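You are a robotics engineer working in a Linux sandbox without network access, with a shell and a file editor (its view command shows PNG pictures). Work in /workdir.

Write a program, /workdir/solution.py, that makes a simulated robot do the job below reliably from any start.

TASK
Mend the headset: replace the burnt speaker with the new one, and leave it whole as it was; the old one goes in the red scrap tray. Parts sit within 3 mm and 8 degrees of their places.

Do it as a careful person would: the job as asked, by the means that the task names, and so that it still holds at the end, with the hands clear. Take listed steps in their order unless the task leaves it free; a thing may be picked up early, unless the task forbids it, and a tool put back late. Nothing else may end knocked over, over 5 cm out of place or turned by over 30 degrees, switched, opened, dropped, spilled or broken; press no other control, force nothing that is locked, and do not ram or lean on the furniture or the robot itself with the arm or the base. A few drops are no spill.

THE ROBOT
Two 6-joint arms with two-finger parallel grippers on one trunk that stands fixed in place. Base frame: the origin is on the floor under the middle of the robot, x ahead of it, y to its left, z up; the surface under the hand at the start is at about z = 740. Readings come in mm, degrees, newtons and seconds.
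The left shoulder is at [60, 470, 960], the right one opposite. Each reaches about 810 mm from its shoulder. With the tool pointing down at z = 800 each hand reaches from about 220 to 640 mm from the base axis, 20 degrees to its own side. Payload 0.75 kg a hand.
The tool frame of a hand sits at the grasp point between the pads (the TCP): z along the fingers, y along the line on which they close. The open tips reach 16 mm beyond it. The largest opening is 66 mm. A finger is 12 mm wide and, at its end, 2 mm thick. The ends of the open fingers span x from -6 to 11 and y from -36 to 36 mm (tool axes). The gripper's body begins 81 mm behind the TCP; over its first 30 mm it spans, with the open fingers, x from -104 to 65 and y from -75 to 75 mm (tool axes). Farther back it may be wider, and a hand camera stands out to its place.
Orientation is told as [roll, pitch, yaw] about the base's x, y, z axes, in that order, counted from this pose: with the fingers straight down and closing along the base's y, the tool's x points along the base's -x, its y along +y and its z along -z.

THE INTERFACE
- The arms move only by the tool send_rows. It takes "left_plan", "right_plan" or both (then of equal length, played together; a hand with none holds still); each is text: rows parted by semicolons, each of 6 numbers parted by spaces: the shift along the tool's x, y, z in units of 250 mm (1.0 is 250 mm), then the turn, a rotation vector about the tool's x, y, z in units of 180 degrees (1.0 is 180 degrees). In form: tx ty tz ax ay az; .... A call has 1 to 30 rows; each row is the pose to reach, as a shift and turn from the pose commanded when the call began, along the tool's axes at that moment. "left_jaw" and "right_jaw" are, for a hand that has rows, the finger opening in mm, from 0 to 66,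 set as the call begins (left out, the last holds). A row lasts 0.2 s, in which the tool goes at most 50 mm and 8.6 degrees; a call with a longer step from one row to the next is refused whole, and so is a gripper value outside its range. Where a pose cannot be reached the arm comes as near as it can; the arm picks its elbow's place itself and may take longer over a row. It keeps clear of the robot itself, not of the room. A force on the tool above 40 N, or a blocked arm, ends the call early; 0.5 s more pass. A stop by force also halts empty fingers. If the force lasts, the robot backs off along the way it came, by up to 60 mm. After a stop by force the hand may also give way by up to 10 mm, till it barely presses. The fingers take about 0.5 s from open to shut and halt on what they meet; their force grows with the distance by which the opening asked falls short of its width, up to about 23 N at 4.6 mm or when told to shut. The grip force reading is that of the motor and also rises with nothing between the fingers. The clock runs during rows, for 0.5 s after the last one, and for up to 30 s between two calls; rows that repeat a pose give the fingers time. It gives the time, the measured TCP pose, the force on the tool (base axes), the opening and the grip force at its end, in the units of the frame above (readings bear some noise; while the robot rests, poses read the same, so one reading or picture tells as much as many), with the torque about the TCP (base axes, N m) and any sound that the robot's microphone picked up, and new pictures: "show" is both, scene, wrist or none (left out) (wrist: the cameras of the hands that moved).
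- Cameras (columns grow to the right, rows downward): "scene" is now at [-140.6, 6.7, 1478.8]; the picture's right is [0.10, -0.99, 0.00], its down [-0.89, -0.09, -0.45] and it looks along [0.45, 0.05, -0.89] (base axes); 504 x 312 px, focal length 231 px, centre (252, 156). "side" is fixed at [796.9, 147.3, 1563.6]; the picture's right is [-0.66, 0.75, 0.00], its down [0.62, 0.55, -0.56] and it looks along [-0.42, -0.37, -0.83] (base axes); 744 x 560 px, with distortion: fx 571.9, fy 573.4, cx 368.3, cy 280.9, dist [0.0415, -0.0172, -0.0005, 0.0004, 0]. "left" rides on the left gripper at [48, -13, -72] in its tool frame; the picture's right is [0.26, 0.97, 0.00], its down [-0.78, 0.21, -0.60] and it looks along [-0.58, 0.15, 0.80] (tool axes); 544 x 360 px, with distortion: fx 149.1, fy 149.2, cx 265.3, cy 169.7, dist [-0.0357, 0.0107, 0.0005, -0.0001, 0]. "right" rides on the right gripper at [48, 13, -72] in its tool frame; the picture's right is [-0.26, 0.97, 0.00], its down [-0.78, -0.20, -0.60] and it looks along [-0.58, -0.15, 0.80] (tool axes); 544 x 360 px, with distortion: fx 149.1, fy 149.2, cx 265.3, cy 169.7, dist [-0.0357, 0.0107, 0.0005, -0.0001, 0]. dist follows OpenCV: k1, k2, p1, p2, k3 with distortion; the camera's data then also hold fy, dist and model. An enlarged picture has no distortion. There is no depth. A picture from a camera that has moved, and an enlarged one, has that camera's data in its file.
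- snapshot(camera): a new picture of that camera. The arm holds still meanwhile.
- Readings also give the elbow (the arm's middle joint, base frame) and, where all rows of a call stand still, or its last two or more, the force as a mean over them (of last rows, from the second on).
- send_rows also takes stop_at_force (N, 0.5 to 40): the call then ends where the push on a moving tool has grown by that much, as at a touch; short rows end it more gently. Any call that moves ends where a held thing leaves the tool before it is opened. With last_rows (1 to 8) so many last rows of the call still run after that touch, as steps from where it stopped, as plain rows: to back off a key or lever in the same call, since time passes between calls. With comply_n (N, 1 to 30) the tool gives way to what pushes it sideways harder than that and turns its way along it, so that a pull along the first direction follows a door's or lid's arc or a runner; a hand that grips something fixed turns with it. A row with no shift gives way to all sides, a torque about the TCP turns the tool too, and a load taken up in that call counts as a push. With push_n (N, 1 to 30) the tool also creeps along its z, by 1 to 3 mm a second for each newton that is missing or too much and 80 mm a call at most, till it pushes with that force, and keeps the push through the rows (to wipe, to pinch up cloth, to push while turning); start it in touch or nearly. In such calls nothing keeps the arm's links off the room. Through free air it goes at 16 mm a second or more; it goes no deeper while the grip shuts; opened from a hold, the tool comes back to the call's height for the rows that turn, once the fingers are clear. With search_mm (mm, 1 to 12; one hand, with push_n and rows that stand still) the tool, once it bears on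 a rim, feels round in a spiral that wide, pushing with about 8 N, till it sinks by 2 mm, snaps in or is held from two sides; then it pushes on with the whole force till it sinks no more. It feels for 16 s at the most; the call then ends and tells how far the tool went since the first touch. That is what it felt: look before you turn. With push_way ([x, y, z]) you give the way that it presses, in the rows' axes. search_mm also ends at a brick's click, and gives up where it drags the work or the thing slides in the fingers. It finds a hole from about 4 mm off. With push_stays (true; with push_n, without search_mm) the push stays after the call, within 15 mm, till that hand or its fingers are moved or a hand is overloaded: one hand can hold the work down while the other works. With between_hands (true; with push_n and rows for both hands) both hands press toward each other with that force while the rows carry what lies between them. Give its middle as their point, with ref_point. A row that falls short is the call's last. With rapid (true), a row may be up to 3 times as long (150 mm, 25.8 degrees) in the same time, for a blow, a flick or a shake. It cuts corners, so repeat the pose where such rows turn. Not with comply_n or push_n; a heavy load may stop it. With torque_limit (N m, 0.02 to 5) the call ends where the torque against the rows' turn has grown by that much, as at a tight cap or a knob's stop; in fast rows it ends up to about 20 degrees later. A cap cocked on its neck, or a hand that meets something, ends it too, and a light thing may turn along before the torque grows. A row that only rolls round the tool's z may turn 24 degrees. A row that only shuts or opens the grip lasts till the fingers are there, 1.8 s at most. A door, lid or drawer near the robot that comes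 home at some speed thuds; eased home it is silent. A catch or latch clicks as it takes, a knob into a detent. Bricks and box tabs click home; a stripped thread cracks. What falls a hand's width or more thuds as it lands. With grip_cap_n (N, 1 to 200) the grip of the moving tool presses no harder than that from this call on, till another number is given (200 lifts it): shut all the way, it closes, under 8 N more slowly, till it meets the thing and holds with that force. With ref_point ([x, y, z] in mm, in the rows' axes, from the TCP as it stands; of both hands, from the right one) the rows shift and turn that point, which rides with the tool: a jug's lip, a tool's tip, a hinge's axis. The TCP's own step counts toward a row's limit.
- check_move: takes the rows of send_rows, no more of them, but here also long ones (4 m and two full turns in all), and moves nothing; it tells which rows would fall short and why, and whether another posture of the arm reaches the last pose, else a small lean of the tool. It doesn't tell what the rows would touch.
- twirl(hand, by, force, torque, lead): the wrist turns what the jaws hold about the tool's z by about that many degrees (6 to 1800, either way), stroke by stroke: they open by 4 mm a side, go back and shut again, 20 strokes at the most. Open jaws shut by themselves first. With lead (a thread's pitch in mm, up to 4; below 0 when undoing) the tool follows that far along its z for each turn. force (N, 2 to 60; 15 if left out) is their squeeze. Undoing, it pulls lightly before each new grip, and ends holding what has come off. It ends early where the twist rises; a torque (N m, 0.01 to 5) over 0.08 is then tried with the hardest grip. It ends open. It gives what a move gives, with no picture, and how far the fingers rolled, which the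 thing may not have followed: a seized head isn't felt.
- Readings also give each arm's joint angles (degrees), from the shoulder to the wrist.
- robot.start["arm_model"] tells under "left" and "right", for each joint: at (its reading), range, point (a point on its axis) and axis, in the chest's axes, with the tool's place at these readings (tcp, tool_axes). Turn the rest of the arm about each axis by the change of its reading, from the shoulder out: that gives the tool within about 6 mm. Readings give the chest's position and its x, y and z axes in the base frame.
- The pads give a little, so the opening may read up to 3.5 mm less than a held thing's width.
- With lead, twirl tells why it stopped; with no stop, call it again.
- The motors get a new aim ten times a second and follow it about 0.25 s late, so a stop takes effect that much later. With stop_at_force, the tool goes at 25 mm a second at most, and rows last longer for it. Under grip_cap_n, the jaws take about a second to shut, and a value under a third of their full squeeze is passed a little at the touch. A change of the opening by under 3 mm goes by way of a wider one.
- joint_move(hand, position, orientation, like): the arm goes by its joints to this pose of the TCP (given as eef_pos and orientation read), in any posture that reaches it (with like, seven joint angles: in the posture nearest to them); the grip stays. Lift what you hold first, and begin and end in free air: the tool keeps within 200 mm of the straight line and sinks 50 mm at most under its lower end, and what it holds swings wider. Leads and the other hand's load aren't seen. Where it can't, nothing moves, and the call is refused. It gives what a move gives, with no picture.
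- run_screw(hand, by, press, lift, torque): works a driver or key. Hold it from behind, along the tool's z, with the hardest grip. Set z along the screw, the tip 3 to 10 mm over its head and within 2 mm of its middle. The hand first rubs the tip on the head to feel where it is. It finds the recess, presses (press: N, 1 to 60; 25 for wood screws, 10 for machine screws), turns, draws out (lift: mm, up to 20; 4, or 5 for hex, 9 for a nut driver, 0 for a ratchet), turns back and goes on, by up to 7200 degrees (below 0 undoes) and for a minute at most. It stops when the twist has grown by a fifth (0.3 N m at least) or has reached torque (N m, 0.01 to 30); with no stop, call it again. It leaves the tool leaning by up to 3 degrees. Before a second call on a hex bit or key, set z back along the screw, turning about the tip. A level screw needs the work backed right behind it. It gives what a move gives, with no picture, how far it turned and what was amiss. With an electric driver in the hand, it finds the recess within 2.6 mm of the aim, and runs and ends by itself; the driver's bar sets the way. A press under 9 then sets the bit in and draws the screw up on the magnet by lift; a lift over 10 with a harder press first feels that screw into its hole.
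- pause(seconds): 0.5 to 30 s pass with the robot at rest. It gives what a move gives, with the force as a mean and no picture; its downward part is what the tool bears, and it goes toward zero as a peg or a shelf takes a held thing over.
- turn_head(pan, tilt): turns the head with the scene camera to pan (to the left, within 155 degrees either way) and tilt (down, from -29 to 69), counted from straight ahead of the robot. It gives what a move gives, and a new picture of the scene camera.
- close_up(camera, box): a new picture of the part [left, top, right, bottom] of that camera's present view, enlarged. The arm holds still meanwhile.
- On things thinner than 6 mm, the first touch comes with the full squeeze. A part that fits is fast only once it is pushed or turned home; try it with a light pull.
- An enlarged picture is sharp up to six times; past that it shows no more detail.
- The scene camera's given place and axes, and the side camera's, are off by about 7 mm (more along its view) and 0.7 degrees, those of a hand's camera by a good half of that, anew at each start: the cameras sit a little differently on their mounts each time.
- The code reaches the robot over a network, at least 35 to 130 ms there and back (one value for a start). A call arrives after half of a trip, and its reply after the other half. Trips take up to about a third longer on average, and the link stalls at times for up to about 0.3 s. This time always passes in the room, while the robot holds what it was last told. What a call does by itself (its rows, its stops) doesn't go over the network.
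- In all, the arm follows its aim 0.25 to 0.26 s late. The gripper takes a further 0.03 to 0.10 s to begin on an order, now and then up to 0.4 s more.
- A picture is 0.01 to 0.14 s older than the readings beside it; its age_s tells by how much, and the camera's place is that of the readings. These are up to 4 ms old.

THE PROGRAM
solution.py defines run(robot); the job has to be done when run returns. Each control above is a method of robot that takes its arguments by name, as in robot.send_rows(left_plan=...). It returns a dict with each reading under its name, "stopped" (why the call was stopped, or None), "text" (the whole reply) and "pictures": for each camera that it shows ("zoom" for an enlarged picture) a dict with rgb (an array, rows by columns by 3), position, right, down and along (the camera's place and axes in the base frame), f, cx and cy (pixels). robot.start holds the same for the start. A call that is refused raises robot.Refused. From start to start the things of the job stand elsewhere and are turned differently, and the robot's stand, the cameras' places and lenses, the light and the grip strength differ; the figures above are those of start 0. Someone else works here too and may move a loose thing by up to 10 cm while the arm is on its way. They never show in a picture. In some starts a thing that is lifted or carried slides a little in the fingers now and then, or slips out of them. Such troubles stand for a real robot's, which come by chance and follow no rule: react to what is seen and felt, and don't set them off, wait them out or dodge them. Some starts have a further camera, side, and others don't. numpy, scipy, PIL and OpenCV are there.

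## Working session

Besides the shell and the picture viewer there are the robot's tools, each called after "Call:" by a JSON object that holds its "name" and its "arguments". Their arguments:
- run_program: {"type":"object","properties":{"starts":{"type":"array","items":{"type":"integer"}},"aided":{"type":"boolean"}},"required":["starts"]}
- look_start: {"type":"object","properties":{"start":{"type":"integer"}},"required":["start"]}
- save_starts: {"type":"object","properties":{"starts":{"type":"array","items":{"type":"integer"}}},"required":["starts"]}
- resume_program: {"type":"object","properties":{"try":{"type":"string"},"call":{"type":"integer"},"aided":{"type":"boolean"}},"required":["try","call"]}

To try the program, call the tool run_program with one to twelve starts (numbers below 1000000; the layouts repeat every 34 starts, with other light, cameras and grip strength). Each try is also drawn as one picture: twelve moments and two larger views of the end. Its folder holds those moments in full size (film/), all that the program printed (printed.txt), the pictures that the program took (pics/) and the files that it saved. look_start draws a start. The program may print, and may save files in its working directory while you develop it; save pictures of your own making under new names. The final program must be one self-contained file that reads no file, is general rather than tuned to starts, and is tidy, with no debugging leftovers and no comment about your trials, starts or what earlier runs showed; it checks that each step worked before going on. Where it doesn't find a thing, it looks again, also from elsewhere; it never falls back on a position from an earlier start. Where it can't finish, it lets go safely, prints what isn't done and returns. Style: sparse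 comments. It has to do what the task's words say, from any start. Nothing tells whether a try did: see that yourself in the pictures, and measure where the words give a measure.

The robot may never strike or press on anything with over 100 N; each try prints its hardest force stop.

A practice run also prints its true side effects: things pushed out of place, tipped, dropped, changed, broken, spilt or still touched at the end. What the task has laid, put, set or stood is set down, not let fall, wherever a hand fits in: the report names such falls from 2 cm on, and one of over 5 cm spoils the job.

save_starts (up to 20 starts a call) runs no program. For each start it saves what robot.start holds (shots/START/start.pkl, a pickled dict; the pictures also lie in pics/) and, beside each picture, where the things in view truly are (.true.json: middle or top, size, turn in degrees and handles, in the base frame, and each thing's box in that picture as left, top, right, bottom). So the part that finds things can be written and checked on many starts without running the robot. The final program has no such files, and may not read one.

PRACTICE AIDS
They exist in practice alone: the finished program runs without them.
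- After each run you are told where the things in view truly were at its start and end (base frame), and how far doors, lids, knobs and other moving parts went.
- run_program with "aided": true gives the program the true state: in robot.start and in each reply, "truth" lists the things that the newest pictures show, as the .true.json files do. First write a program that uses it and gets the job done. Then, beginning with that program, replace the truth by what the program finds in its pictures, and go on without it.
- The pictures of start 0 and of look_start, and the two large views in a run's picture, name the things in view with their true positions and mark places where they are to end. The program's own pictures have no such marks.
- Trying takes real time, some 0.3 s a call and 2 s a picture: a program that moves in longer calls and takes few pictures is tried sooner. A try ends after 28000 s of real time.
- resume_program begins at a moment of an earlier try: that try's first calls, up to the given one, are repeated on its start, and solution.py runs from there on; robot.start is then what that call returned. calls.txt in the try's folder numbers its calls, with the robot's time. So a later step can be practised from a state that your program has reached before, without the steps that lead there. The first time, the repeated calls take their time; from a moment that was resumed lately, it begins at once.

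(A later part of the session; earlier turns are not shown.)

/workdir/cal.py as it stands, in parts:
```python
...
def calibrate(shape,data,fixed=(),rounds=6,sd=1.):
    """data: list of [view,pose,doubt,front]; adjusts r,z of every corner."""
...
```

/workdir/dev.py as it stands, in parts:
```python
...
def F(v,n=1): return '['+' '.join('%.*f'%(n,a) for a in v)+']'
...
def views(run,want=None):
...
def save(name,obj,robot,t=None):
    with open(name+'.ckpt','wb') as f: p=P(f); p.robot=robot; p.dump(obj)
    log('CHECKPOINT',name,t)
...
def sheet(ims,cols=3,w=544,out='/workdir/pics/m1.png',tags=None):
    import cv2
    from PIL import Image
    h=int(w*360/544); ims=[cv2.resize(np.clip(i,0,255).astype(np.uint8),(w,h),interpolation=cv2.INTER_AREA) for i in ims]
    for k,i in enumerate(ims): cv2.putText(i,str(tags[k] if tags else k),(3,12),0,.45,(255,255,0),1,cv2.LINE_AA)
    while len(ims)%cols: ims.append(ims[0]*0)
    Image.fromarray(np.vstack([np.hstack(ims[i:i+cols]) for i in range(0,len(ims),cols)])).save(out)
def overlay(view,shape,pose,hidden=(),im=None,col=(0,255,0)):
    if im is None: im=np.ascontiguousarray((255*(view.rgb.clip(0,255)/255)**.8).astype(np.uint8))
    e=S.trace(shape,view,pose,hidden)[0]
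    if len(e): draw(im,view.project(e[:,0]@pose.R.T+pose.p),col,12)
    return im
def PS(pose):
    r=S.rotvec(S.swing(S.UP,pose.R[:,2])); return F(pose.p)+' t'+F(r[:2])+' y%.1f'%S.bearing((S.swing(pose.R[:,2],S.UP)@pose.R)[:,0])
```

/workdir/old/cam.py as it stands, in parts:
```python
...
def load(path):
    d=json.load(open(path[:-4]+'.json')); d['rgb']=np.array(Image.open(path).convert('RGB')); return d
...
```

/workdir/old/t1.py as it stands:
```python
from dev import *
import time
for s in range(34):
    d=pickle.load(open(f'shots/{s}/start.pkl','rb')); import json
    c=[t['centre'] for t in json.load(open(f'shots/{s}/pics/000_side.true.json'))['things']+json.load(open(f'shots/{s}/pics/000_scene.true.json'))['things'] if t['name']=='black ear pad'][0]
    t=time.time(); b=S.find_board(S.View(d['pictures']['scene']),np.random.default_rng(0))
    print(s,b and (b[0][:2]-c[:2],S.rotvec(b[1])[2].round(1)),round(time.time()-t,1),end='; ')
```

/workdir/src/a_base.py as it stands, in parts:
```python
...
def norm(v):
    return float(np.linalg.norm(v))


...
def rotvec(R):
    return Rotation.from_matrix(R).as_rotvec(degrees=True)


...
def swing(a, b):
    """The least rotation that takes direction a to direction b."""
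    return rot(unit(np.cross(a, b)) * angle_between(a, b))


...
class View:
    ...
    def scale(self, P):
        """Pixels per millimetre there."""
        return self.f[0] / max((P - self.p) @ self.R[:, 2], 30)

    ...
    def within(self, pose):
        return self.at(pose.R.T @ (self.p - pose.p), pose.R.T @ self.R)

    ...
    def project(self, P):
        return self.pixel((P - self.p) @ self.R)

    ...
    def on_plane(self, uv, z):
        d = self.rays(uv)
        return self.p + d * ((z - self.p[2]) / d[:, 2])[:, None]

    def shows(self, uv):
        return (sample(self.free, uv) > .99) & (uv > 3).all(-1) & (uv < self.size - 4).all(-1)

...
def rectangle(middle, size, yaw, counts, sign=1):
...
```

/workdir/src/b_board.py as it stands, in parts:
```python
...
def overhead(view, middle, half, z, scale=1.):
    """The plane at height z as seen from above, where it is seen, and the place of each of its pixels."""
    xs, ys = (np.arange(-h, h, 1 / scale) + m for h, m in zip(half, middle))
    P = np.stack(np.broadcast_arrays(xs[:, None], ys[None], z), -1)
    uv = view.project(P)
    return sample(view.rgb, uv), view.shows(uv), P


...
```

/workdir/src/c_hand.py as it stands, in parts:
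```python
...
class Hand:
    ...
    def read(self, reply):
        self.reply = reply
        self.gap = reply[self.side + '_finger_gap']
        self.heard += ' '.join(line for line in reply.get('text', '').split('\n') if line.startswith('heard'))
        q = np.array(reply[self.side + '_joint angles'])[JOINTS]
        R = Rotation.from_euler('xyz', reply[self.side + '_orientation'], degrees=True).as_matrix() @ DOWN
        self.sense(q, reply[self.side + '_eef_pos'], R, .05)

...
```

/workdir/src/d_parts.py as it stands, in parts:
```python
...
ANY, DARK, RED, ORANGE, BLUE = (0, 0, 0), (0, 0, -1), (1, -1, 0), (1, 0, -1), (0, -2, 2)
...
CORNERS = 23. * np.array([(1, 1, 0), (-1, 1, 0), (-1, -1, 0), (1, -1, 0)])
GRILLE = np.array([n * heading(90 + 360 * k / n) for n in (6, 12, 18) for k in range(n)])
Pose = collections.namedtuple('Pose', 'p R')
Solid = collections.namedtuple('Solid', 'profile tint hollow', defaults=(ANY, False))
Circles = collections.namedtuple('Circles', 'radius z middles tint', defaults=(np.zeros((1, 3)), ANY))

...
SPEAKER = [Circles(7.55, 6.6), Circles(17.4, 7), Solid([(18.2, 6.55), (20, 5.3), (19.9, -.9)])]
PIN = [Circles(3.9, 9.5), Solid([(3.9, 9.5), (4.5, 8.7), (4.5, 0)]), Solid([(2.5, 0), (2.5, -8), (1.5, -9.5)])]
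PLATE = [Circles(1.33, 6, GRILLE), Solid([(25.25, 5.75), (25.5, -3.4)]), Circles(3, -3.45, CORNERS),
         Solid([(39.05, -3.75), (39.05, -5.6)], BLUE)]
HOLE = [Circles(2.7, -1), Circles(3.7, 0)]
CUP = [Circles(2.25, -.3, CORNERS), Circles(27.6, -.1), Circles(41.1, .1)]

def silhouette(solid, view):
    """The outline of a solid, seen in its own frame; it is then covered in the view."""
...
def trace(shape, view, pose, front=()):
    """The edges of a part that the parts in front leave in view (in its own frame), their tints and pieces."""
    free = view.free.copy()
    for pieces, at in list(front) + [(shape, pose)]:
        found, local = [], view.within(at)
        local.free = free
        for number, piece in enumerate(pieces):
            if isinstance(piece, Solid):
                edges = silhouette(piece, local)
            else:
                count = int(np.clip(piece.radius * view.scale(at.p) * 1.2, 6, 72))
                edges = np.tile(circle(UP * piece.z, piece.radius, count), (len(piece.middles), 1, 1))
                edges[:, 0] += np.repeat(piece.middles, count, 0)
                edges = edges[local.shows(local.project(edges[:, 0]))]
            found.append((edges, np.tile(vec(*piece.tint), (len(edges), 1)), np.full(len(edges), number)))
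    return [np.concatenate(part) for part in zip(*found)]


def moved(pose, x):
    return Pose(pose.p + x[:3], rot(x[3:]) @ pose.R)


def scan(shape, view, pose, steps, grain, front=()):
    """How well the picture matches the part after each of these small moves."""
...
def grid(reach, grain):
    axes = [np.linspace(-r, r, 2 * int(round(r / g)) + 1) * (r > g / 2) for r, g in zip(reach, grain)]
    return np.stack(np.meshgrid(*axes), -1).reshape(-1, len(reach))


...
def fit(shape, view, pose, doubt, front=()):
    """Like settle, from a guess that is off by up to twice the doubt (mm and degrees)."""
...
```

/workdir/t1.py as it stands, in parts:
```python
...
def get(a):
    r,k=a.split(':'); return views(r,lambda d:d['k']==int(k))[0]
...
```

View /workdir/pics/m1.png

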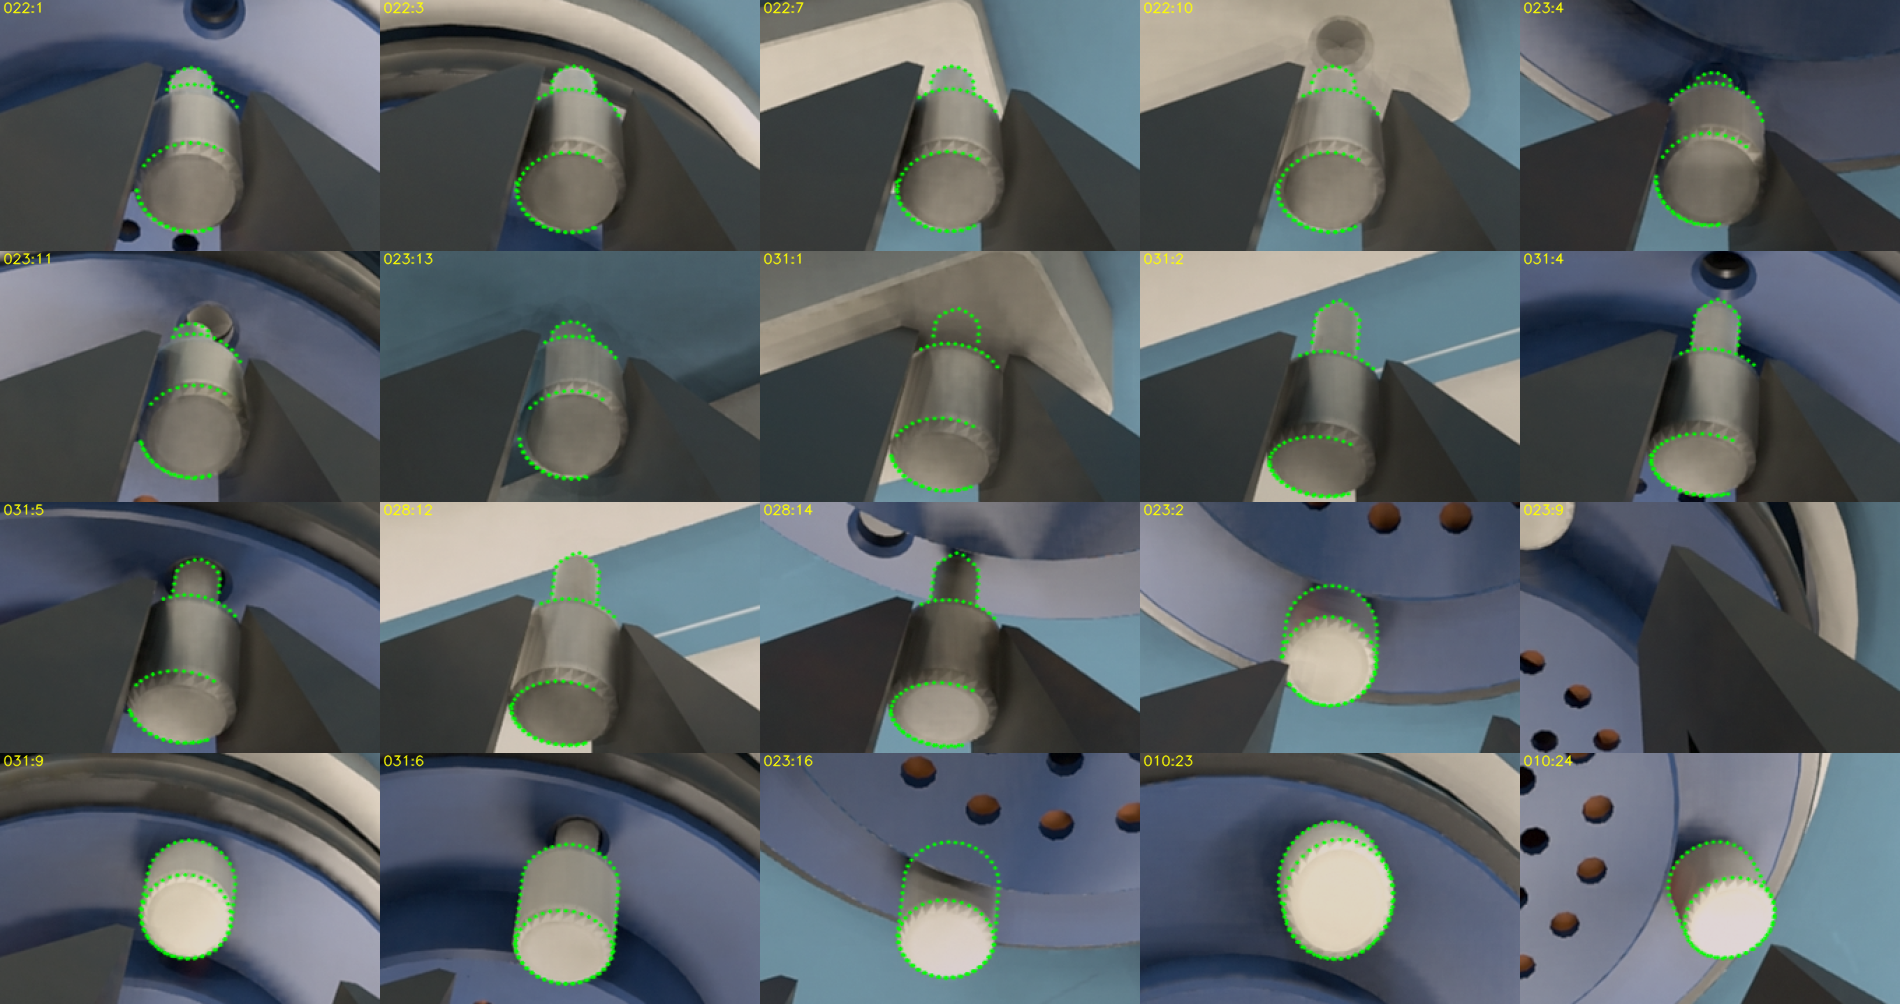

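```bash
cd /workdir && cat > t4.py <<'E'
from cal import *
hand=['022:1','022:3','022:7','022:10','023:4','023:11','023:13','031:2','031:4','028:12','028:14','028:2','028:4']
seat=[('023:2',0),('023:9',2),('031:9',1),('023:16',3),('010:23',1),('010:24',0),('010:22',0),('010:22',1),('010:22',2),('010:22',3),('023:1',1),('023:1',2),('023:8',2)]
data=[];names=[];G=[]
P0=[Circles(3.7, 9.5),Circles(4.5,8.5), Solid([(3.7, 9.5), (4.5, 8.5), (4.5, 0)]), Solid([(2.1, 0), (2.1, -7.5), (.7, -9.5)])]
for a,k in seat:
    d=get(a); v=d['view']; pl,q=fit(PLATE,v,Pose(vec(0,0,775.5),I),(2,2,2,1,1,1.5)); g=Pose(pl.p+pl.R@(CORNERS[k]-UP*3.5),pl.R); db=(.4,.4,.15,1,1,.1)
    pose,q2=fit(P0[:3],v,g,db,[(PLATE[1:2],pl)] if (g.p-pl.p)@(v.p-pl.p)*1<0 and 0 else ()); data.append([v,pose,db,()]); names.append(a); G.append(g)
sh=calibrate(P0[:3],data,[],sd=.3)
for a in hand:
    d=get(a); p,R=d['pose']; v=d['view']; v.free[:]=1; g=Pose(p-UP*3,I)
    gh=Pose(R.T@(g.p-p),R.T); vh=v.within(Pose(p,R)); db=(2,.6,2,2,6,.1)
    pose,q=fit(sh+P0[3:],vh,gh,db); data.append([vh,pose,db,()]); names.append(a); G.append(gh)
n=len(seat)
sh=calibrate(sh+P0[3:],data[n:],[(0,0,1),(1,0,1),(2,1,0),(2,1,1),(2,2,1),(3,0,1)],sd=.3)
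ims=[]
for i,(a,dd,g) in enumerate(zip(names,data,G)):
    s=sh if i>=n else sh[:3]
    pose,q=fit(s,dd[0],g,dd[2] if i>=n else (2,2,2,3,3,.1)); print(a,F(pose.p-(g.p if i<n else 0)),F(rotvec(swing(g.R[:,2],pose.R[:,2]))),'%.2f'%q)
    im=overlay(dd[0],s,pose); u,w=dd[0].project(pose.p).astype(int); u=np.clip(u,136,408); w=np.clip(w,90,270); ims.append(im[w-90:w+90,u-136:u+136])
sheet(ims[n-2:],5,340,tags=names[n-2:])
E
python3 t4.py | sed 's/np.float64//g'
```

```text
   ('circ', (4.46), (8.61))
   ('circ', (4.46), (8.6))
   [[3.68, 9.48], [4.47, 8.57], [4.41, 0.34]]
   ('circ', (4.46), (8.61))
   ('circ', (4.46), (8.6))
   [[4.03, 9.11], [4.47, 8.57], [4.31, 0.34]]
   [[2.12, 0.0], [2.02, -8.01], [1.37, -9.22]]
023:2 [-0.2 -0.2 0.6] [-0.2 0.1 0.0] 0.93
023:9 [-0.7 -0.4 -0.1] [-0.8 2.2 0.0] 0.89
031:9 [-0.9 0.4 0.3] [2.6 1.5 0.0] 0.91
023:16 [-0.3 -0.4 0.3] [-1.5 0.1 -0.0] 0.84
010:23 [-0.2 0.1 1.0] [0.2 0.4 0.0] 0.86
010:24 [0.0 0.1 0.8] [-1.2 -0.0 0.0] 0.93
010:22 [0.6 0.0 -0.0] [-1.0 0.6 0.0] 0.85
010:22 [-0.1 0.1 0.1] [0.1 1.6 0.0] 0.90
010:22 [-0.2 0.2 1.5] [-1.5 -0.6 0.0] 0.94
010:22 [0.4 -0.4 0.2] [-0.9 0.2 0.0] 0.87
023:1 [-1.6 -2.4 0.9] [-0.7 -1.6 -0.0] 0.33
023:1 [-0.1 -0.2 0.7] [0.5 -1.0 -0.0] 0.96
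023:8 [-0.6 -0.5 -0.8] [-4.1 3.4 0.0] 0.90
022:1 [-1.1 0.2 1.9] [0.1 2.0 -0.0] 0.85
022:3 [-0.6 0.1 0.8] [-0.2 2.8 -0.0] 0.83
022:7 [-1.1 0.3 2.0] [-0.1 2.8 -0.0] 0.91
022:10 [-1.0 0.2 1.7] [0.2 3.3 0.0] 0.88
023:4 [2.4 0.6 3.9] [-1.7 4.6 0.0] 0.83
023:11 [0.1 0.4 3.0] [-1.0 0.3 -0.0] 0.80
023:13 [-0.9 0.5 4.7] [-0.6 1.6 0.0] 0.82
031:2 [0.5 0.2 1.7] [-0.4 -0.4 0.1] 0.81
031:4 [0.8 0.2 1.1] [-0.3 -0.8 0.1] 0.84
028:12 [1.6 0.2 2.2] [-0.2 -2.4 0.1] 0.84
028:14 [0.8 0.5 4.1] [0.7 6.2 -0.2] 0.80
028:2 [3.9 0.2 1.4] [-0.2 -0.6 0.1] 0.92
028:4 [3.1 0.5 2.9] [0.5 2.4 -0.2] 0.81
```

View /workdir/pics/m1.png

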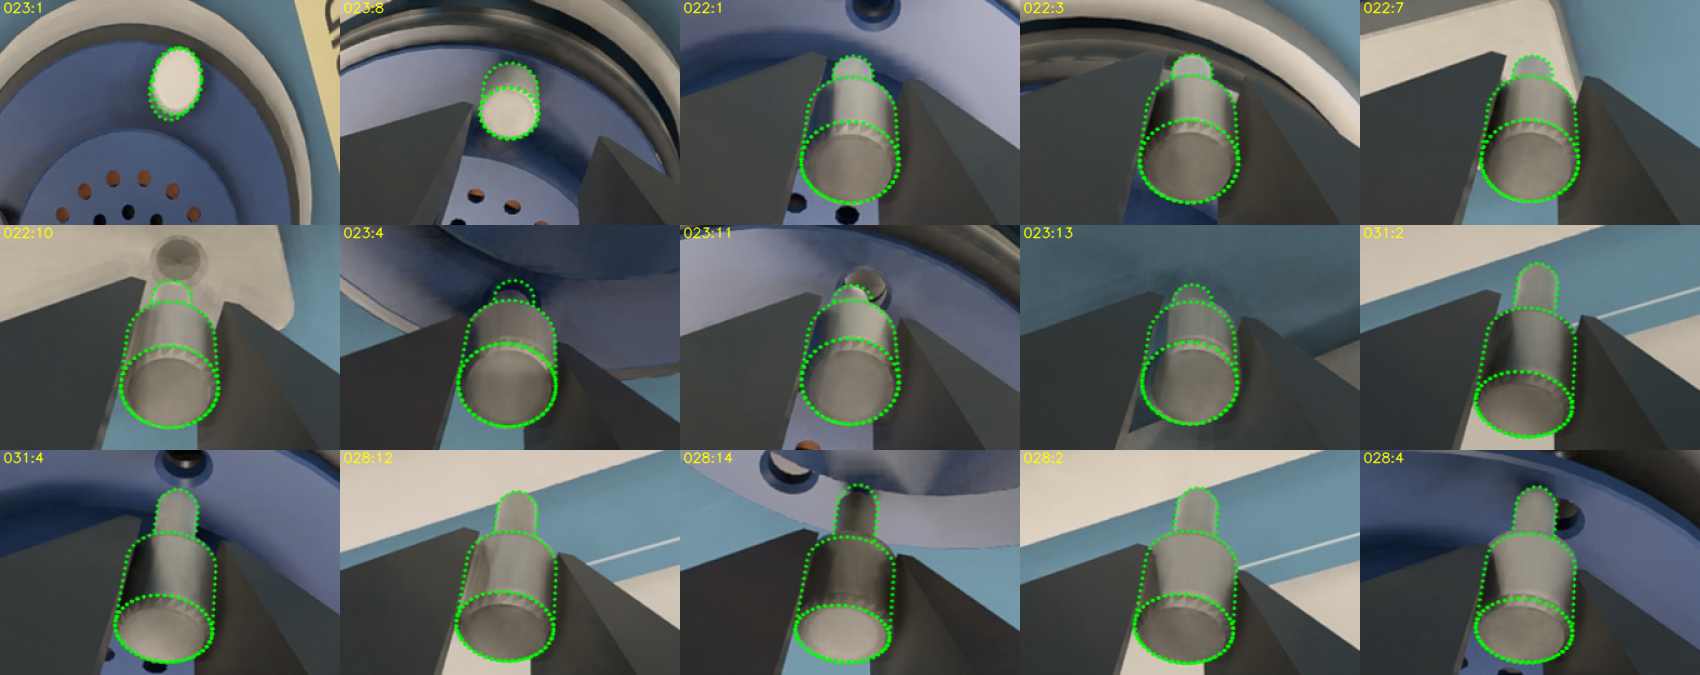

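```bash
cd /workdir && python3 - <<'E'
s=open('/workdir/src/d_parts.py').read()
a=s.index('PIN = ['); b=s.index('PLATE = [')
s=s[:a]+'''PIN = [Circles(4.46, 8.6), Solid([(3.8, 9.4), (4.47, 8.57), (4.38, .3)]), Solid([(2.1, 0), (2.03, -8), (1.37, -9.25)])]
'''+s[b:]
s=s.replace("HOLE = [Circles(2.7, -1), Circles(3.7, 0)]\n","")
s=s.replace("Circles = collections","Lines = collections.namedtuple('Lines', 'edges tint', defaults=(ANY,))\nCircles = collections")
s=s.replace('''            if isinstance(piece, Solid):
                edges = silhouette(piece, local)
            else:
''','''            if isinstance(piece, Solid):
                edges = silhouette(piece, local)
            elif isinstance(piece, Lines):
                edges = piece.edges[local.shows(local.project(piece.edges[:, 0]))]
            else:
''')
s=s.replace("GRILLE =","RACK_HOLES = np.outer((-60, -20, 20, 60), (0, 1, 0))\nGRILLE =")
open('/workdir/src/d_parts.py','w').write(s)
E
cat > t5.py <<'E'
from t1 import *
from PIL import Image
ims=[]
for a in ['022:10','031:2','028:2','028:12','022:7','022:13']:
    d=get(a); v=d['view']; p=d['pose'][0]; rgb,seen,P=overhead(v,(134.4,p[1]-12),(22,45),763.3+1,7); ims.append(rgb)
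Image.fromarray(np.vstack([np.hstack(ims[:3]),np.hstack(ims[3:])]).clip(0,255).astype(np.uint8)).save('pics/m1.png')
E
python3 t5.py
```

```text
(no output)
```

View /workdir/pics/m1.png

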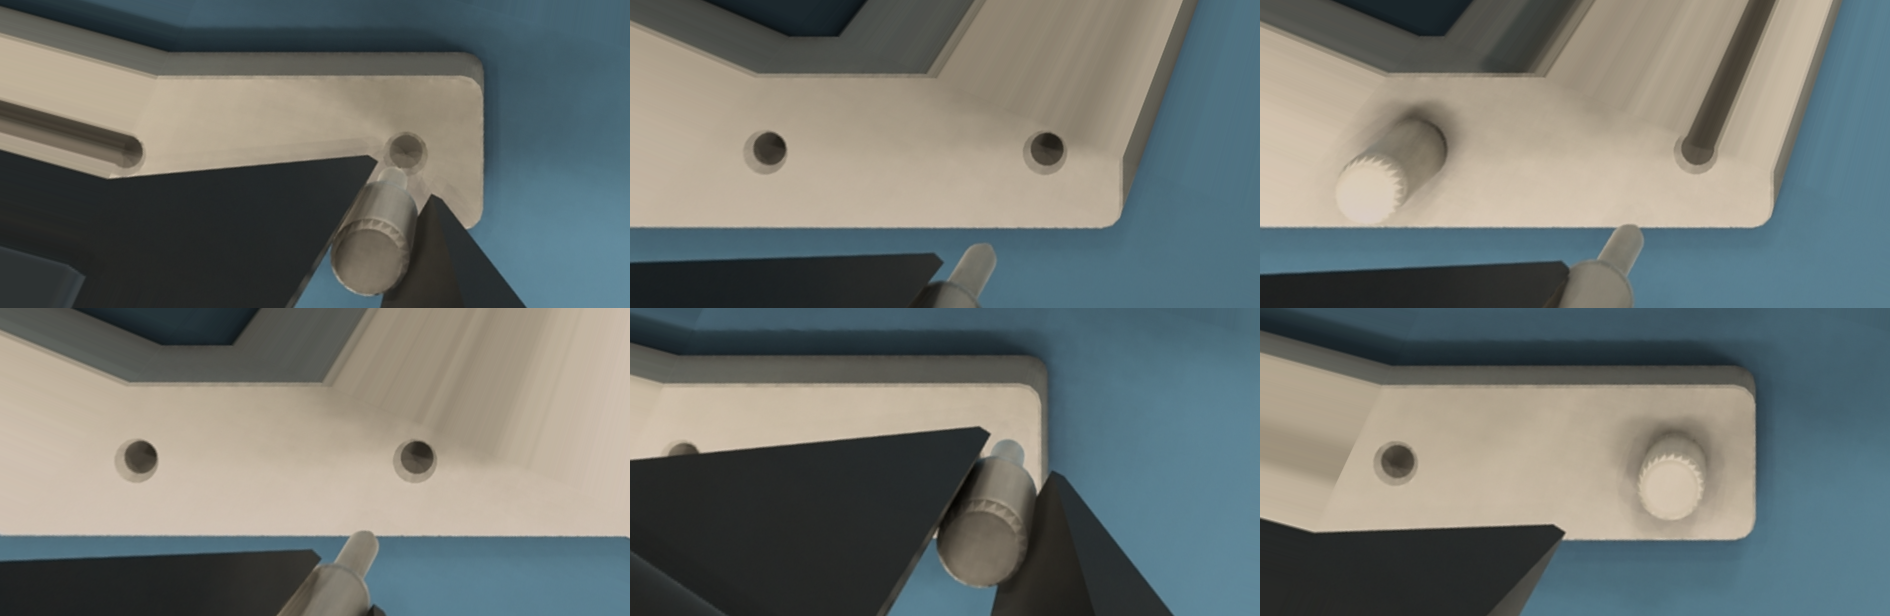

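```bash
cd /workdir && cat old/ex.py | cut -c1-220 | head -70; grep -h "grip(" runs/0{09,10,23,24,25,31,32}_start2/solution.py | grep -o "grip([^)]*)" | sort | uniq -c; python3 - <<'E'
import pickle,numpy as np
s=pickle.load(open('shots/0/start.pkl','rb'))
print(s['arm_model']['left']['range'], s['arm_model']['left']['point'][:2])
E
cat runs/036_start*/dev.txt | grep calib
```

```text
import sys; sys.path.insert(0,'/workdir')
from dev import *
from S import *
def setup(robot):
    L,R=Hand(robot,'left'),Hand(robot,'right')
    for h,s in ((L,1),(R,-1)):
        h.jump(h.solve(vec(300,s*400,950),tool(-s*15)))
    v=View(robot.turn_head(pan=0,tilt=52)['pictures']['scene'])
    o,A,_=find_board(v,np.random.default_rng(0))
    for h in (L,R): h.board=(o,A); log('calib',h.calibrate(),h.mount[0])
    return L,R
def look(h,tag='look',**kw):
    p0=h.pose()[0]; v=h.look(**kw); keep(tag,v,h); st(h,f'{tag} {h.agree} jump {h.pose()[0]-p0}'); return v
def cup(robot):
    return [np.array(t['centre'])*[1,1,0] for t in robot.start['truth'] if t['name']=='black ear pad'][0]
def tr(robot,C,names,cam='left'):
    log('   T',' | '.join('%s %s t%s y%s'%(t['name'].split()[-1],np.array(t['centre'])-C,t.get('tilt'),t.get('yaw')) for t in robot.snapshot(camera=cam)['truth'] if 'centre' in t and any(n in t['name'] for n in names)))
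def pull(h,limit=22,quiet=False):
    p0,T=h.pose(); f=0
    for k in range(30):
        z=h.pose()[0][2]; p=p0.copy(); p[2]=z+1.5
        h.step(p,T,free=False,load=h.give(-UP*f))
        if not quiet: st(h,'pull %.1f'%f)
        f=max(0,f+.6*(p[2]-h.pose()[0][2]))
        if 'pop' in h.reply['text'] or h.pose()[0][2]>p0[2]+limit: break
def tp(robot,C,name,near=None,cam='left'):
    c=[np.array(t['centre'])-C for t in robot.snapshot(camera=cam)['truth'] if name in t['name'] and 'centre' in t]
    return min(c,key=lambda p:0 if near is None else norm((p-near)[:2]))
def lower(h,p,T,z1,step=2.5,stop=2.5,tag='down'):
    z=h.pose()[0][2]
    while z>z1:
        z=max(z1,z-step); h.step(vec(p[0],p[1],z),T,free=False); st(h,f'{tag} {z:.1f}')
        if h.pose()[0][2]>z+stop: break
def put(robot,h,C,name,goal,T,z0,z1,gap,stop=2.5):
    p=h.pose()[0]; h.move((p*(1,1,0)+UP*812,h.pose()[1]),(goal+UP*812,T),(goal+UP*(z0+4),T)); look(h)
    h.settle(goal+UP*z0,T)
    d=(tp(robot,C,name,goal)-h.pose()[0])*(1,1,0); log('offset',d)
    h.settle(goal-d+UP*z0,T); keep('hand',h.zoom(circle(UP*774,48,12)[:,0]),h); tr(robot,C,[name])
    lower(h,goal-d,T,z1,stop=stop); tr(robot,C,[name]); keep('hand',h.zoom(circle(UP*774,48,12)[:,0]),h)
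    h.step(h.pose()[0],T,free=False)
    h.grip(gap); st(h,'open'); h.move((h.pose()[0]*(1,1,0)+UP*800,T),speed=8); look(h); keep('done',h.zoom(circle(UP*774,48,12)[:,0]),h); tr(robot,C,[name])
def take(robot,h,C,name,P,T,z,gap,cap=12):
    p=h.pose()[0]; h.move((p*(1,1,0)+UP*812,h.pose()[1]),(P+UP*812,T),(P+UP*(z+22),T),jaw=gap); look(h)
    h.settle(P+UP*(z+15),T); h.move((P+UP*z,T),speed=3); st(h,'at'); h.grip(0,grip_cap_n=cap); st(h,'grip')
def push(h,p0,T,limit=16,fmax=22,tag='push'):
    f=2
    for k in range(20):
        z=h.pose()[0][2]; p=p0.copy(); p[2]=z-1.5
        h.step(p,T,free=False,load=h.give(UP*f)); st(h,tag+' %.1f'%f)
        f=max(0,f+1.6*(h.pose()[0][2]-p[2]))
        if 'heard' in h.reply['text'] or f>fmax or h.pose()[0][2]<p0[2]-limit: break
def put2(robot,h,C,name,goal,hold,T,z0,z1,gap):
    p=h.pose()[0]; g=goal+hold; h.move((p*(1,1,0)+UP*(z0+20),h.pose()[1]),(g+UP*(z0+20),T),(g+UP*(z0+6),T)); look(h)
    h.settle(g+UP*(z0+2),T)
    d=(tp(robot,C,name,goal)-h.pose()[0]); log('offset',d); d[2]=0
    h.settle(goal-d+UP*z0,T); keep('hand',h.zoom(circle(UP*774,52,12)[:,0]),h); tr(robot,C,[name,'plate'])
    h.move((goal-d+UP*z1,T),speed=2,free=False); st(h,'down'); tr(robot,C,[name])
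    push(h,goal-d+UP*z1,T); tr(robot,C,[name]); keep('hand',h.zoom(circle(UP*774,52,12)[:,0]),h)
    h.step(h.pose()[0],T,free=False)
    h.grip(gap); st(h,'open'); h.move((h.pose()[0]*(1,1,0)+UP*810,T),speed=8); look(h); keep('done',h.zoom(circle(UP*774,52,12)[:,0]),h); tr(robot,C,[name])
      1 grip(0,grip_cap_n=10)
      2 grip(0,grip_cap_n=12)
      3 grip(0,grip_cap_n=15)
      2 grip(18)
      1 grip(32)
      1 grip(56)
      1 grip(64)
      1 grip(66)
      1 grip(gap)
[[-175.0, 175.0], [-104.0, 70.0], [0.0, 0.0], [2.0, 178.0], [-175.0, 175.0], [-105.0, 126.0], [-175.0, 175.0]] [[60.0, 470.0, -48.0], [60.0, 470.0, 0.0]]
calib True [ 47.28  12.44 -89.47]
calib True [ 45.62   9.67 -87.51]
calib True [ 40.98   8.27 -84.76]
calib True [ 45.59  14.66 -90.52]
calib True [ 40.03  -9.44 -80.55]
calib True [ 41.8   15.52 -81.22]
calib True [ 50.93  12.58 -91.47]
calib True [ 42.33  12.21 -86.2 ]
```

```bash
cd /workdir && python3 - <<'E'
import json,glob,numpy as np
for k in range(34):
    T={}
    for f in glob.glob(f'shots/{k}/pics/*.true.json'):
        for t in json.load(open(f))['things']: T[t['name']]=t
    c=np.array(T['black ear pad']['centre'])*[1,1,0] if 'black ear pad' in T else np.array(T['red dust screen']['centre'])*[1,1,0]
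    def g(n): 
        t=T.get(n); return '-' if not t else '%s t%s'%((np.array(t['centre'])-c).astype(int).tolist(),t.get('tilt'))
    print(k,c[:2].astype(int),g('new speaker'),g('red scrap tray'),end=' ;; ' if k%2==0 else '\n')
E
```

```text
0 [423 -80] [-125, 52, 753] t37 [54, -241, 760] t0 ;; 1 [373 -30] [-66, -326, 753] t39 [64, -258, 760] t0
2 [423  20] [-99, -105, 758] t0 [-111, -252, 760] t0 ;; 3 [373  20] [-52, -296, 758] t0 [64, -258, 760] t0
4 [423  20] [-95, -204, 758] t0 [64, -258, 760] t0 ;; 5 [423  20] [-30, -329, 749] t15 [64, -258, 760] t0
6 [423  20] [-69, -263, 758] t0 [64, -258, 760] t0 ;; 7 [423  20] [-50, -329, 749] t15 [64, -258, 760] t0
8 [373 -30] [-84, -94, 758] t0 [64, -258, 760] t0 ;; 9 [423  20] [-88, 48, 758] t0 [64, -258, 760] t0
10 [423  20] [-75, -250, 758] t0 [21, -301, 760] t0 ;; 11 [423 -30] [-102, -216, 758] t0 [-34, -330, 758] t10
12 [423  20] [-142, -134, 747] t0 [42, -255, 760] t0 ;; 13 [423  20] [-137, -263, 747] t0 [-14, -290, 760] t0
14 [423  20] [-85, 36, 758] t0 [64, -258, 760] t0 ;; 15 [423  20] [-87, -281, 758] t0 [7, -285, 760] t0
16 [423  20] [-84, -328, 752] t35 [46, -266, 760] t0 ;; 17 [373 -30] [-66, -314, 758] t0 [64, -258, 760] t0
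18 [323  20] [-13, -284, 758] t0 [64, -258, 760] t0 ;; 19 [423  20] [-114, -249, 758] t0 [8, -251, 760] t0
20 [373 -30] [-20, -273, 758] t0 [64, -258, 760] t0 ;; 21 [423  20] [49, -259, 758] t0 [-103, -124, 760] t0
22 [423  20] [-96, -38, 758] t0 [37, -253, 760] t0 ;; 23 [423  20] [-123, 27, 754] t43 [-9, -305, 760] t0
24 [373  20] [-95, 33, 758] t0 [-57, -325, 759] t12 ;; 25 [423  20] [-105, -193, 758] t0 [-62, -295, 760] t0
26 [423  20] [-124, -50, 754] t40 [12, -268, 760] t0 ;; 27 [423  20] [-142, -256, 747] t0 [48, -270, 760] t0
28 [423  20] [-105, 60, 758] t0 [35, -236, 760] t0 ;; 29 [423  20] [-98, -299, 758] t0 [5, -305, 760] t0
30 [423  20] [17, 88, 758] t0 [-64, -247, 760] t0 ;; 31 [423  20] [-115, -245, 758] t0 [-52, -342, 757] t8
32 [423  20] [-126, -155, 753] t36 [64, -258, 760] t0 ;; 33 [423  20] [-102, -218, 758] t0 [64, -258, 760] t0
```

```bash
cd /workdir && df -h . | tail -1 && python3 - <<'E'
s=open('/workdir/src/d_parts.py').read()
s=s.replace("CUP = [","RACK_TOP = [Circles(3.15, 0, RACK_HOLES), Circles(2.35, -1.2, RACK_HOLES, DARK),\n            Lines(rectangle((0, 0, 0), (22, 142), 0, (100, 12)))]\nCUP = [")
s+='''

def ground(P):
    return np.where((abs(P[..., :2] - BOARD_MIDDLE[:2]) < BOARD_SIZE / 2).all(-1), BOARD_Z, TABLE_Z)


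def resting(P, height):
    """The ways in which a part may lie there: flat, or tipped over the board's edge."""
    yield Pose(vec(P[0], P[1], ground(P) + height / 2), np.eye(3))
    out = abs(P[:2] - BOARD_MIDDLE[:2]) - BOARD_SIZE / 2
    if -20 < out.max() < 35:
        k = out.argmax()
        axis = np.cross(UP, np.eye(3)[k] * np.sign(P[k] - BOARD_MIDDLE[k]))
        for tilt in (18, 38):
            yield Pose(vec(P[0], P[1], TABLE_Z + height / 2 + tilt / 6), rot(axis * tilt))


def search(shape, height, view, middle, half):
    """Places in this area where the picture may show the part, with the share of its edges found there."""
    steps, found = grid((20, 20, 0, 0, 0, 0), (2.5,) * 6), []
    for cell in grid(half, (40, 40)) + middle[:2]:
        for pose in resting(cell, height):
            if view.shows(view.project(pose.p)) and view.scale(pose.p) > .45:
                score = scan(shape, view, pose, steps, 2.5)
                found.append((score.max(), moved(pose, steps[score.argmax()])))
    found.sort(key=lambda result: -result[0])
    return [fit(shape, view, pose, (2.5, 2.5, 3, 8, 8, .1)) for _, pose in found[:10]]


def find_tray(view, middle, half):
    """The middle of the tray's floor and how sure that is."""
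    rgb, seen, P = overhead(view, middle, np.add(half, 50), BOARD_Z + 9, .5)
    votes = np.where(rgb[..., 0] > 2.4 * rgb[..., 1:].max(-1) + 10, 1, -1) * seen.astype(np.float32)
    offsets, best = grid((66, 66), (2, 2)), (0, None)
    for yaw in range(0, 90, 10):
        square = abs(offsets @ rot([0, 0, yaw])[:2, :2]).max(1).reshape(67, 67)
        kernel = ((square < 44) * 1. - ((square > 48) & (square < 58))).astype(np.float32)
        score = cv2.filter2D(votes, -1, kernel / abs(kernel).sum(), borderType=cv2.BORDER_CONSTANT)
        if score.max() > best[0]:
            best = score.max(), P.reshape(-1, 3)[score.argmax()]
    if best[0] < .4:
        return None, 0
    floor = ground(best[1]) + 4
    return view.on_plane(view.project(best[1]), floor + 5)[0] - 5 * UP, best[0]
'''
open('/workdir/src/d_parts.py','w').write(s)
E
cat > t6.py <<'E'
from t1 import *
ims=[];tags=[]
for s in (0,1,5,12,13,23,27):
    V=views('runs/036_start%d'%s)
    for d in V:
        v=d['view']
        if d['tag']=='head': T=d['truth']; print('start',s,'speaker',T['new speaker'],'tray',T.get('red scrap tray'))
        if d['tag'] in('headzoom','look'):
            t=time.time(); mid,half=(vec(-10,-50,0),(200,400)) if d['tag']=='headzoom' else (d['pose'][0]+vec(20,15,0),(120,120))
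            f=search(SPEAKER,14,v,mid,half); f.sort(key=lambda r:-r[1]); t=time.time()-t
            good=[r for r in f if norm((r[0].p-T['new speaker'][0])[:2])<12]; bad=[r for r in f if norm((r[0].p-T['new speaker'][0])[:2])>=12]
            tr=find_tray(v,mid[:2],half)
            print('  ',d['tag'],'%.1fs'%t,'good',PS(good[0][0])+' %.2f'%good[0][1] if good else '-','bad',F(bad[0][0].p,0)+' %.2f'%bad[0][1] if bad else '-','tray',F(tr[0],0)+' %.2f'%tr[1] if tr[1] else '-')
            if d['tag']=='look' and good: last=good[0][0]
        if d['tag']=='speaker':
            pose,q=fit(SPEAKER,v,last,(4,4,3,8,8,.1)); print('   zoom',PS(pose),'%.2f'%q); ims.append(overlay(v,SPEAKER,pose))
for a in ['022:10','022:13','028:2','031:2','022:7','023:6','023:20']:
    d=get(a); v=d['view']; pose,q=fit(RACK_TOP,v,Pose(RACK,I),(2,2,2,.7,.7,.7)); print(a,PS(pose),'%.2f'%q); im=overlay(v,RACK_TOP,pose)
    if a in('022:13','028:2'):
        g=Pose(pose.p+pose.R@(RACK_HOLES[3 if a=='022:13' else 2]-UP*.3),pose.R); p2,q=fit(PIN[:2],v,g,(1,1,.4,1.5,1.5,.1)); print('   pin',F(p2.p-g.p),'%.2f'%q); overlay(v,PIN[:2],p2,im=im,col=(255,0,0))
    ims.append(im)
sheet(ims,5,380)
E
python3 t6.py
```

```text
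/dev/vda        252G  2.4G   79G   3% /
start 0 speaker (array([-125.,   52.,  753.]), 37, -30.0) tray (array([  54., -241.,  760.]), 0, -6.0)
   headzoom 1.9s good [-128.2 51.7 754.5] t[0.7 -37.2] y-0.3 0.81 bad [206 -67 754] 0.82 tray [56 -244 755] 0.86
   headzoom 1.9s good - bad [190 100 754] 0.79 tray -
   look 1.5s good [-128.9 52.0 749.9] t[-0.6 -18.7] y0.1 0.74 bad [-30 -5 757] 0.50 tray -
   look 1.3s good [-126.0 51.2 752.5] t[1.0 -40.3] y-0.4 0.72 bad [-61 16 759] 0.54 tray -
   zoom [-126.7 51.1 753.5] t[0.9 -37.2] y-0.4 0.77
   look 1.2s good - bad [214 -140 754] 0.79 tray -
   look 1.2s good - bad [160 -258 754] 0.80 tray -
start 1 speaker (array([ -66., -326.,  753.]), 39, -93.0) tray (array([  64., -258.,  760.]), 0, -90.0)
   headzoom 1.6s good [-69.2 -327.7 753.5] t[40.4 0.5] y-0.2 0.87 bad [-61 -9 759] 0.49 tray [68 -262 755] 0.45
   headzoom 1.8s good - bad [154 -76 757] 0.63 tray -
   look 1.1s good [-66.5 -330.1 745.6] t[9.6 -2.0] y0.0 0.55 bad [100 -283 754] 0.48 tray -
   look 1.1s good [-67.7 -329.5 755.7] t[7.3 3.0] y-0.0 0.50 bad [96 -231 758] 0.42 tray -
   zoom [-67.0 -328.1 750.3] t[20.9 2.5] y0.4 0.46
   look 1.2s good - bad [222 -281 754] 0.80 tray -
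   look 1.0s good - bad [205 -225 754] 0.78 tray -
start 5 speaker (array([ -30., -329.,  749.]), 15, 56.0) tray (array([  64., -258.,  760.]), 0, -90.0)
   headzoom 1.5s good - bad [190 -59 754] 0.85 tray [66 -262 755] 0.48
   headzoom 1.6s good - bad [198 3 754] 0.85 tray -
   look 1.2s good [-31.8 -331.5 748.9] t[25.1 4.4] y-0.7 0.58 bad [90 -232 756] 0.38 tray -
   look 1.1s good [-31.1 -331.0 746.2] t[0.2 -2.9] y-0.0 0.60 bad [96 -228 757] 0.43 tray -
   zoom [-31.5 -330.8 748.4] t[12.5 -1.0] y-0.3 0.82
   look 1.1s good - bad [192 -223 756] 0.80 tray [65 -259 755] 0.52
   look 1.0s good - bad [186 -106 758] 0.85 tray [64 -259 755] 0.42
start 12 speaker (array([-142., -134.,  747.]), 0, 9.0) tray (array([  42., -255.,  760.]), 0, 160.0)
   headzoom 2.2s good [-145.0 -135.1 745.6] t[-0.6 -0.9] y-0.0 0.66 bad [182 -71 753] 0.62 tray [42 -260 755] 0.48
   headzoom 2.7s good - bad [182 -74 753] 0.64 tray -
   look 1.5s good [-142.4 -138.1 751.0] t[-3.9 -14.1] y0.6 0.57 bad [-23 9 759] 0.57 tray [39 -256 755] 0.42
   look 1.4s good [-145.2 -138.5 753.6] t[-0.8 0.5] y-0.0 0.62 bad [-62 -22 757] 0.46 tray [35 -260 755] 0.41
   zoom [-143.2 -135.8 747.6] t[0.6 -1.3] y-0.0 0.82
   look 1.3s good - bad [160 -135 756] 0.80 tray -
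   look 1.5s good - bad [159 -139 753] 0.82 tray -
start 13 speaker (array([-137., -263.,  747.]), 0, -14.0) tray (array([ -14., -290.,  760.]), 0, -79.0)
   headzoom 2.3s good [-141.8 -263.1 753.0] t[-0.3 -37.0] y0.1 0.61 bad [182 -64 754] 0.76 tray [-14 -292 755] 0.47
   headzoom 2.2s good - bad [182 -75 753] 0.73 tray -
   look 1.1s good [-137.5 -264.1 752.7] t[4.8 -36.7] y-1.9 0.62 bad [43 -101 759] 0.50 tray -
   look 1.1s good [-136.7 -262.5 748.8] t[6.9 -37.3] y-2.8 0.77 bad [-16 -113 758] 0.36 tray -
   zoom [-136.0 -261.1 747.3] t[11.3 -38.3] y-4.5 0.60
   look 1.3s good - bad [18 -315 754] 0.43 tray -
   look 1.4s good - bad [-31 -325 752] 0.34 tray -
start 23 speaker (array([-123.,   27.,  754.]), 43, -161.0) tray (array([  -9., -305.,  760.]), 0, -127.0)
   headzoom 2.6s good [-124.9 24.8 749.5] t[5.7 -14.6] y-0.9 0.67 bad [211 113 754] 0.62 tray [-10 -310 755] 0.47
   headzoom 2.1s good [-124.9 24.7 749.5] t[4.4 -15.4] y-0.7 0.65 bad [210 115 754] 0.66 tray -
   look 1.2s good [-124.9 25.0 750.8] t[-1.0 -17.5] y0.2 0.60 bad [-58 12 758] 0.60 tray -
   look 1.4s good [-123.5 25.2 753.1] t[-2.6 -37.0] y1.0 0.70 bad [37 -55 760] 0.40 tray -
   zoom [-123.4 25.7 754.9] t[-1.2 -42.9] y0.3 0.76
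   look 1.3s good - bad [-1 -345 748] 0.36 tray -
   look 1.2s good - bad [2 -349 750] 0.34 tray -
start 27 speaker (array([-142., -256.,  747.]), 0, 175.0) tray (array([  48., -270.,  760.]), 0, 21.0)
   headzoom 2.1s good [-145.3 -257.6 753.0] t[8.2 -35.7] y-3.3 0.54 bad [200 50 753] 0.79 tray [48 -274 755] 0.92
   headzoom 2.6s good - bad [201 39 754] 0.79 tray -
   look 1.6s good [-142.6 -257.1 751.5] t[2.6 -44.7] y-1.1 0.71 bad [-2 -168 759] 0.54 tray -
   look 1.6s good [-143.5 -256.9 747.9] t[-0.2 -7.5] y-0.0 0.71 bad [24 -105 760] 0.48 tray -
   zoom [-142.8 -256.7 746.7] t[-0.2 -1.6] y0.0 0.70
   look 1.5s good - bad [88 -287 748] 0.46 tray [49 -270 755] 0.47
   look 1.5s good - bad [206 -114 753] 0.77 tray [50 -272 755] 0.68
022:10 [133.7 117.3 765.9] t[0.3 -0.9] y0.1 0.88
022:13 [134.1 117.2 765.7] t[-0.2 -0.3] y0.2 0.70
   pin [1.0 -0.5 -0.7] 0.72
028:2 [134.2 118.4 763.7] t[0.3 -0.8] y0.2 0.66
   pin [-0.1 -1.3 0.1] 0.51
031:2 [133.9 117.2 764.3] t[-0.1 0.7] y-0.2 0.72
022:7 [133.8 117.3 765.2] t[0.2 -0.5] y0.2 0.75
023:6 [133.9 116.9 765.4] t[-0.0 -0.0] y-0.0 0.75
023:20 [133.8 116.3 764.4] t[0.1 -0.6] y0.4 0.78
```

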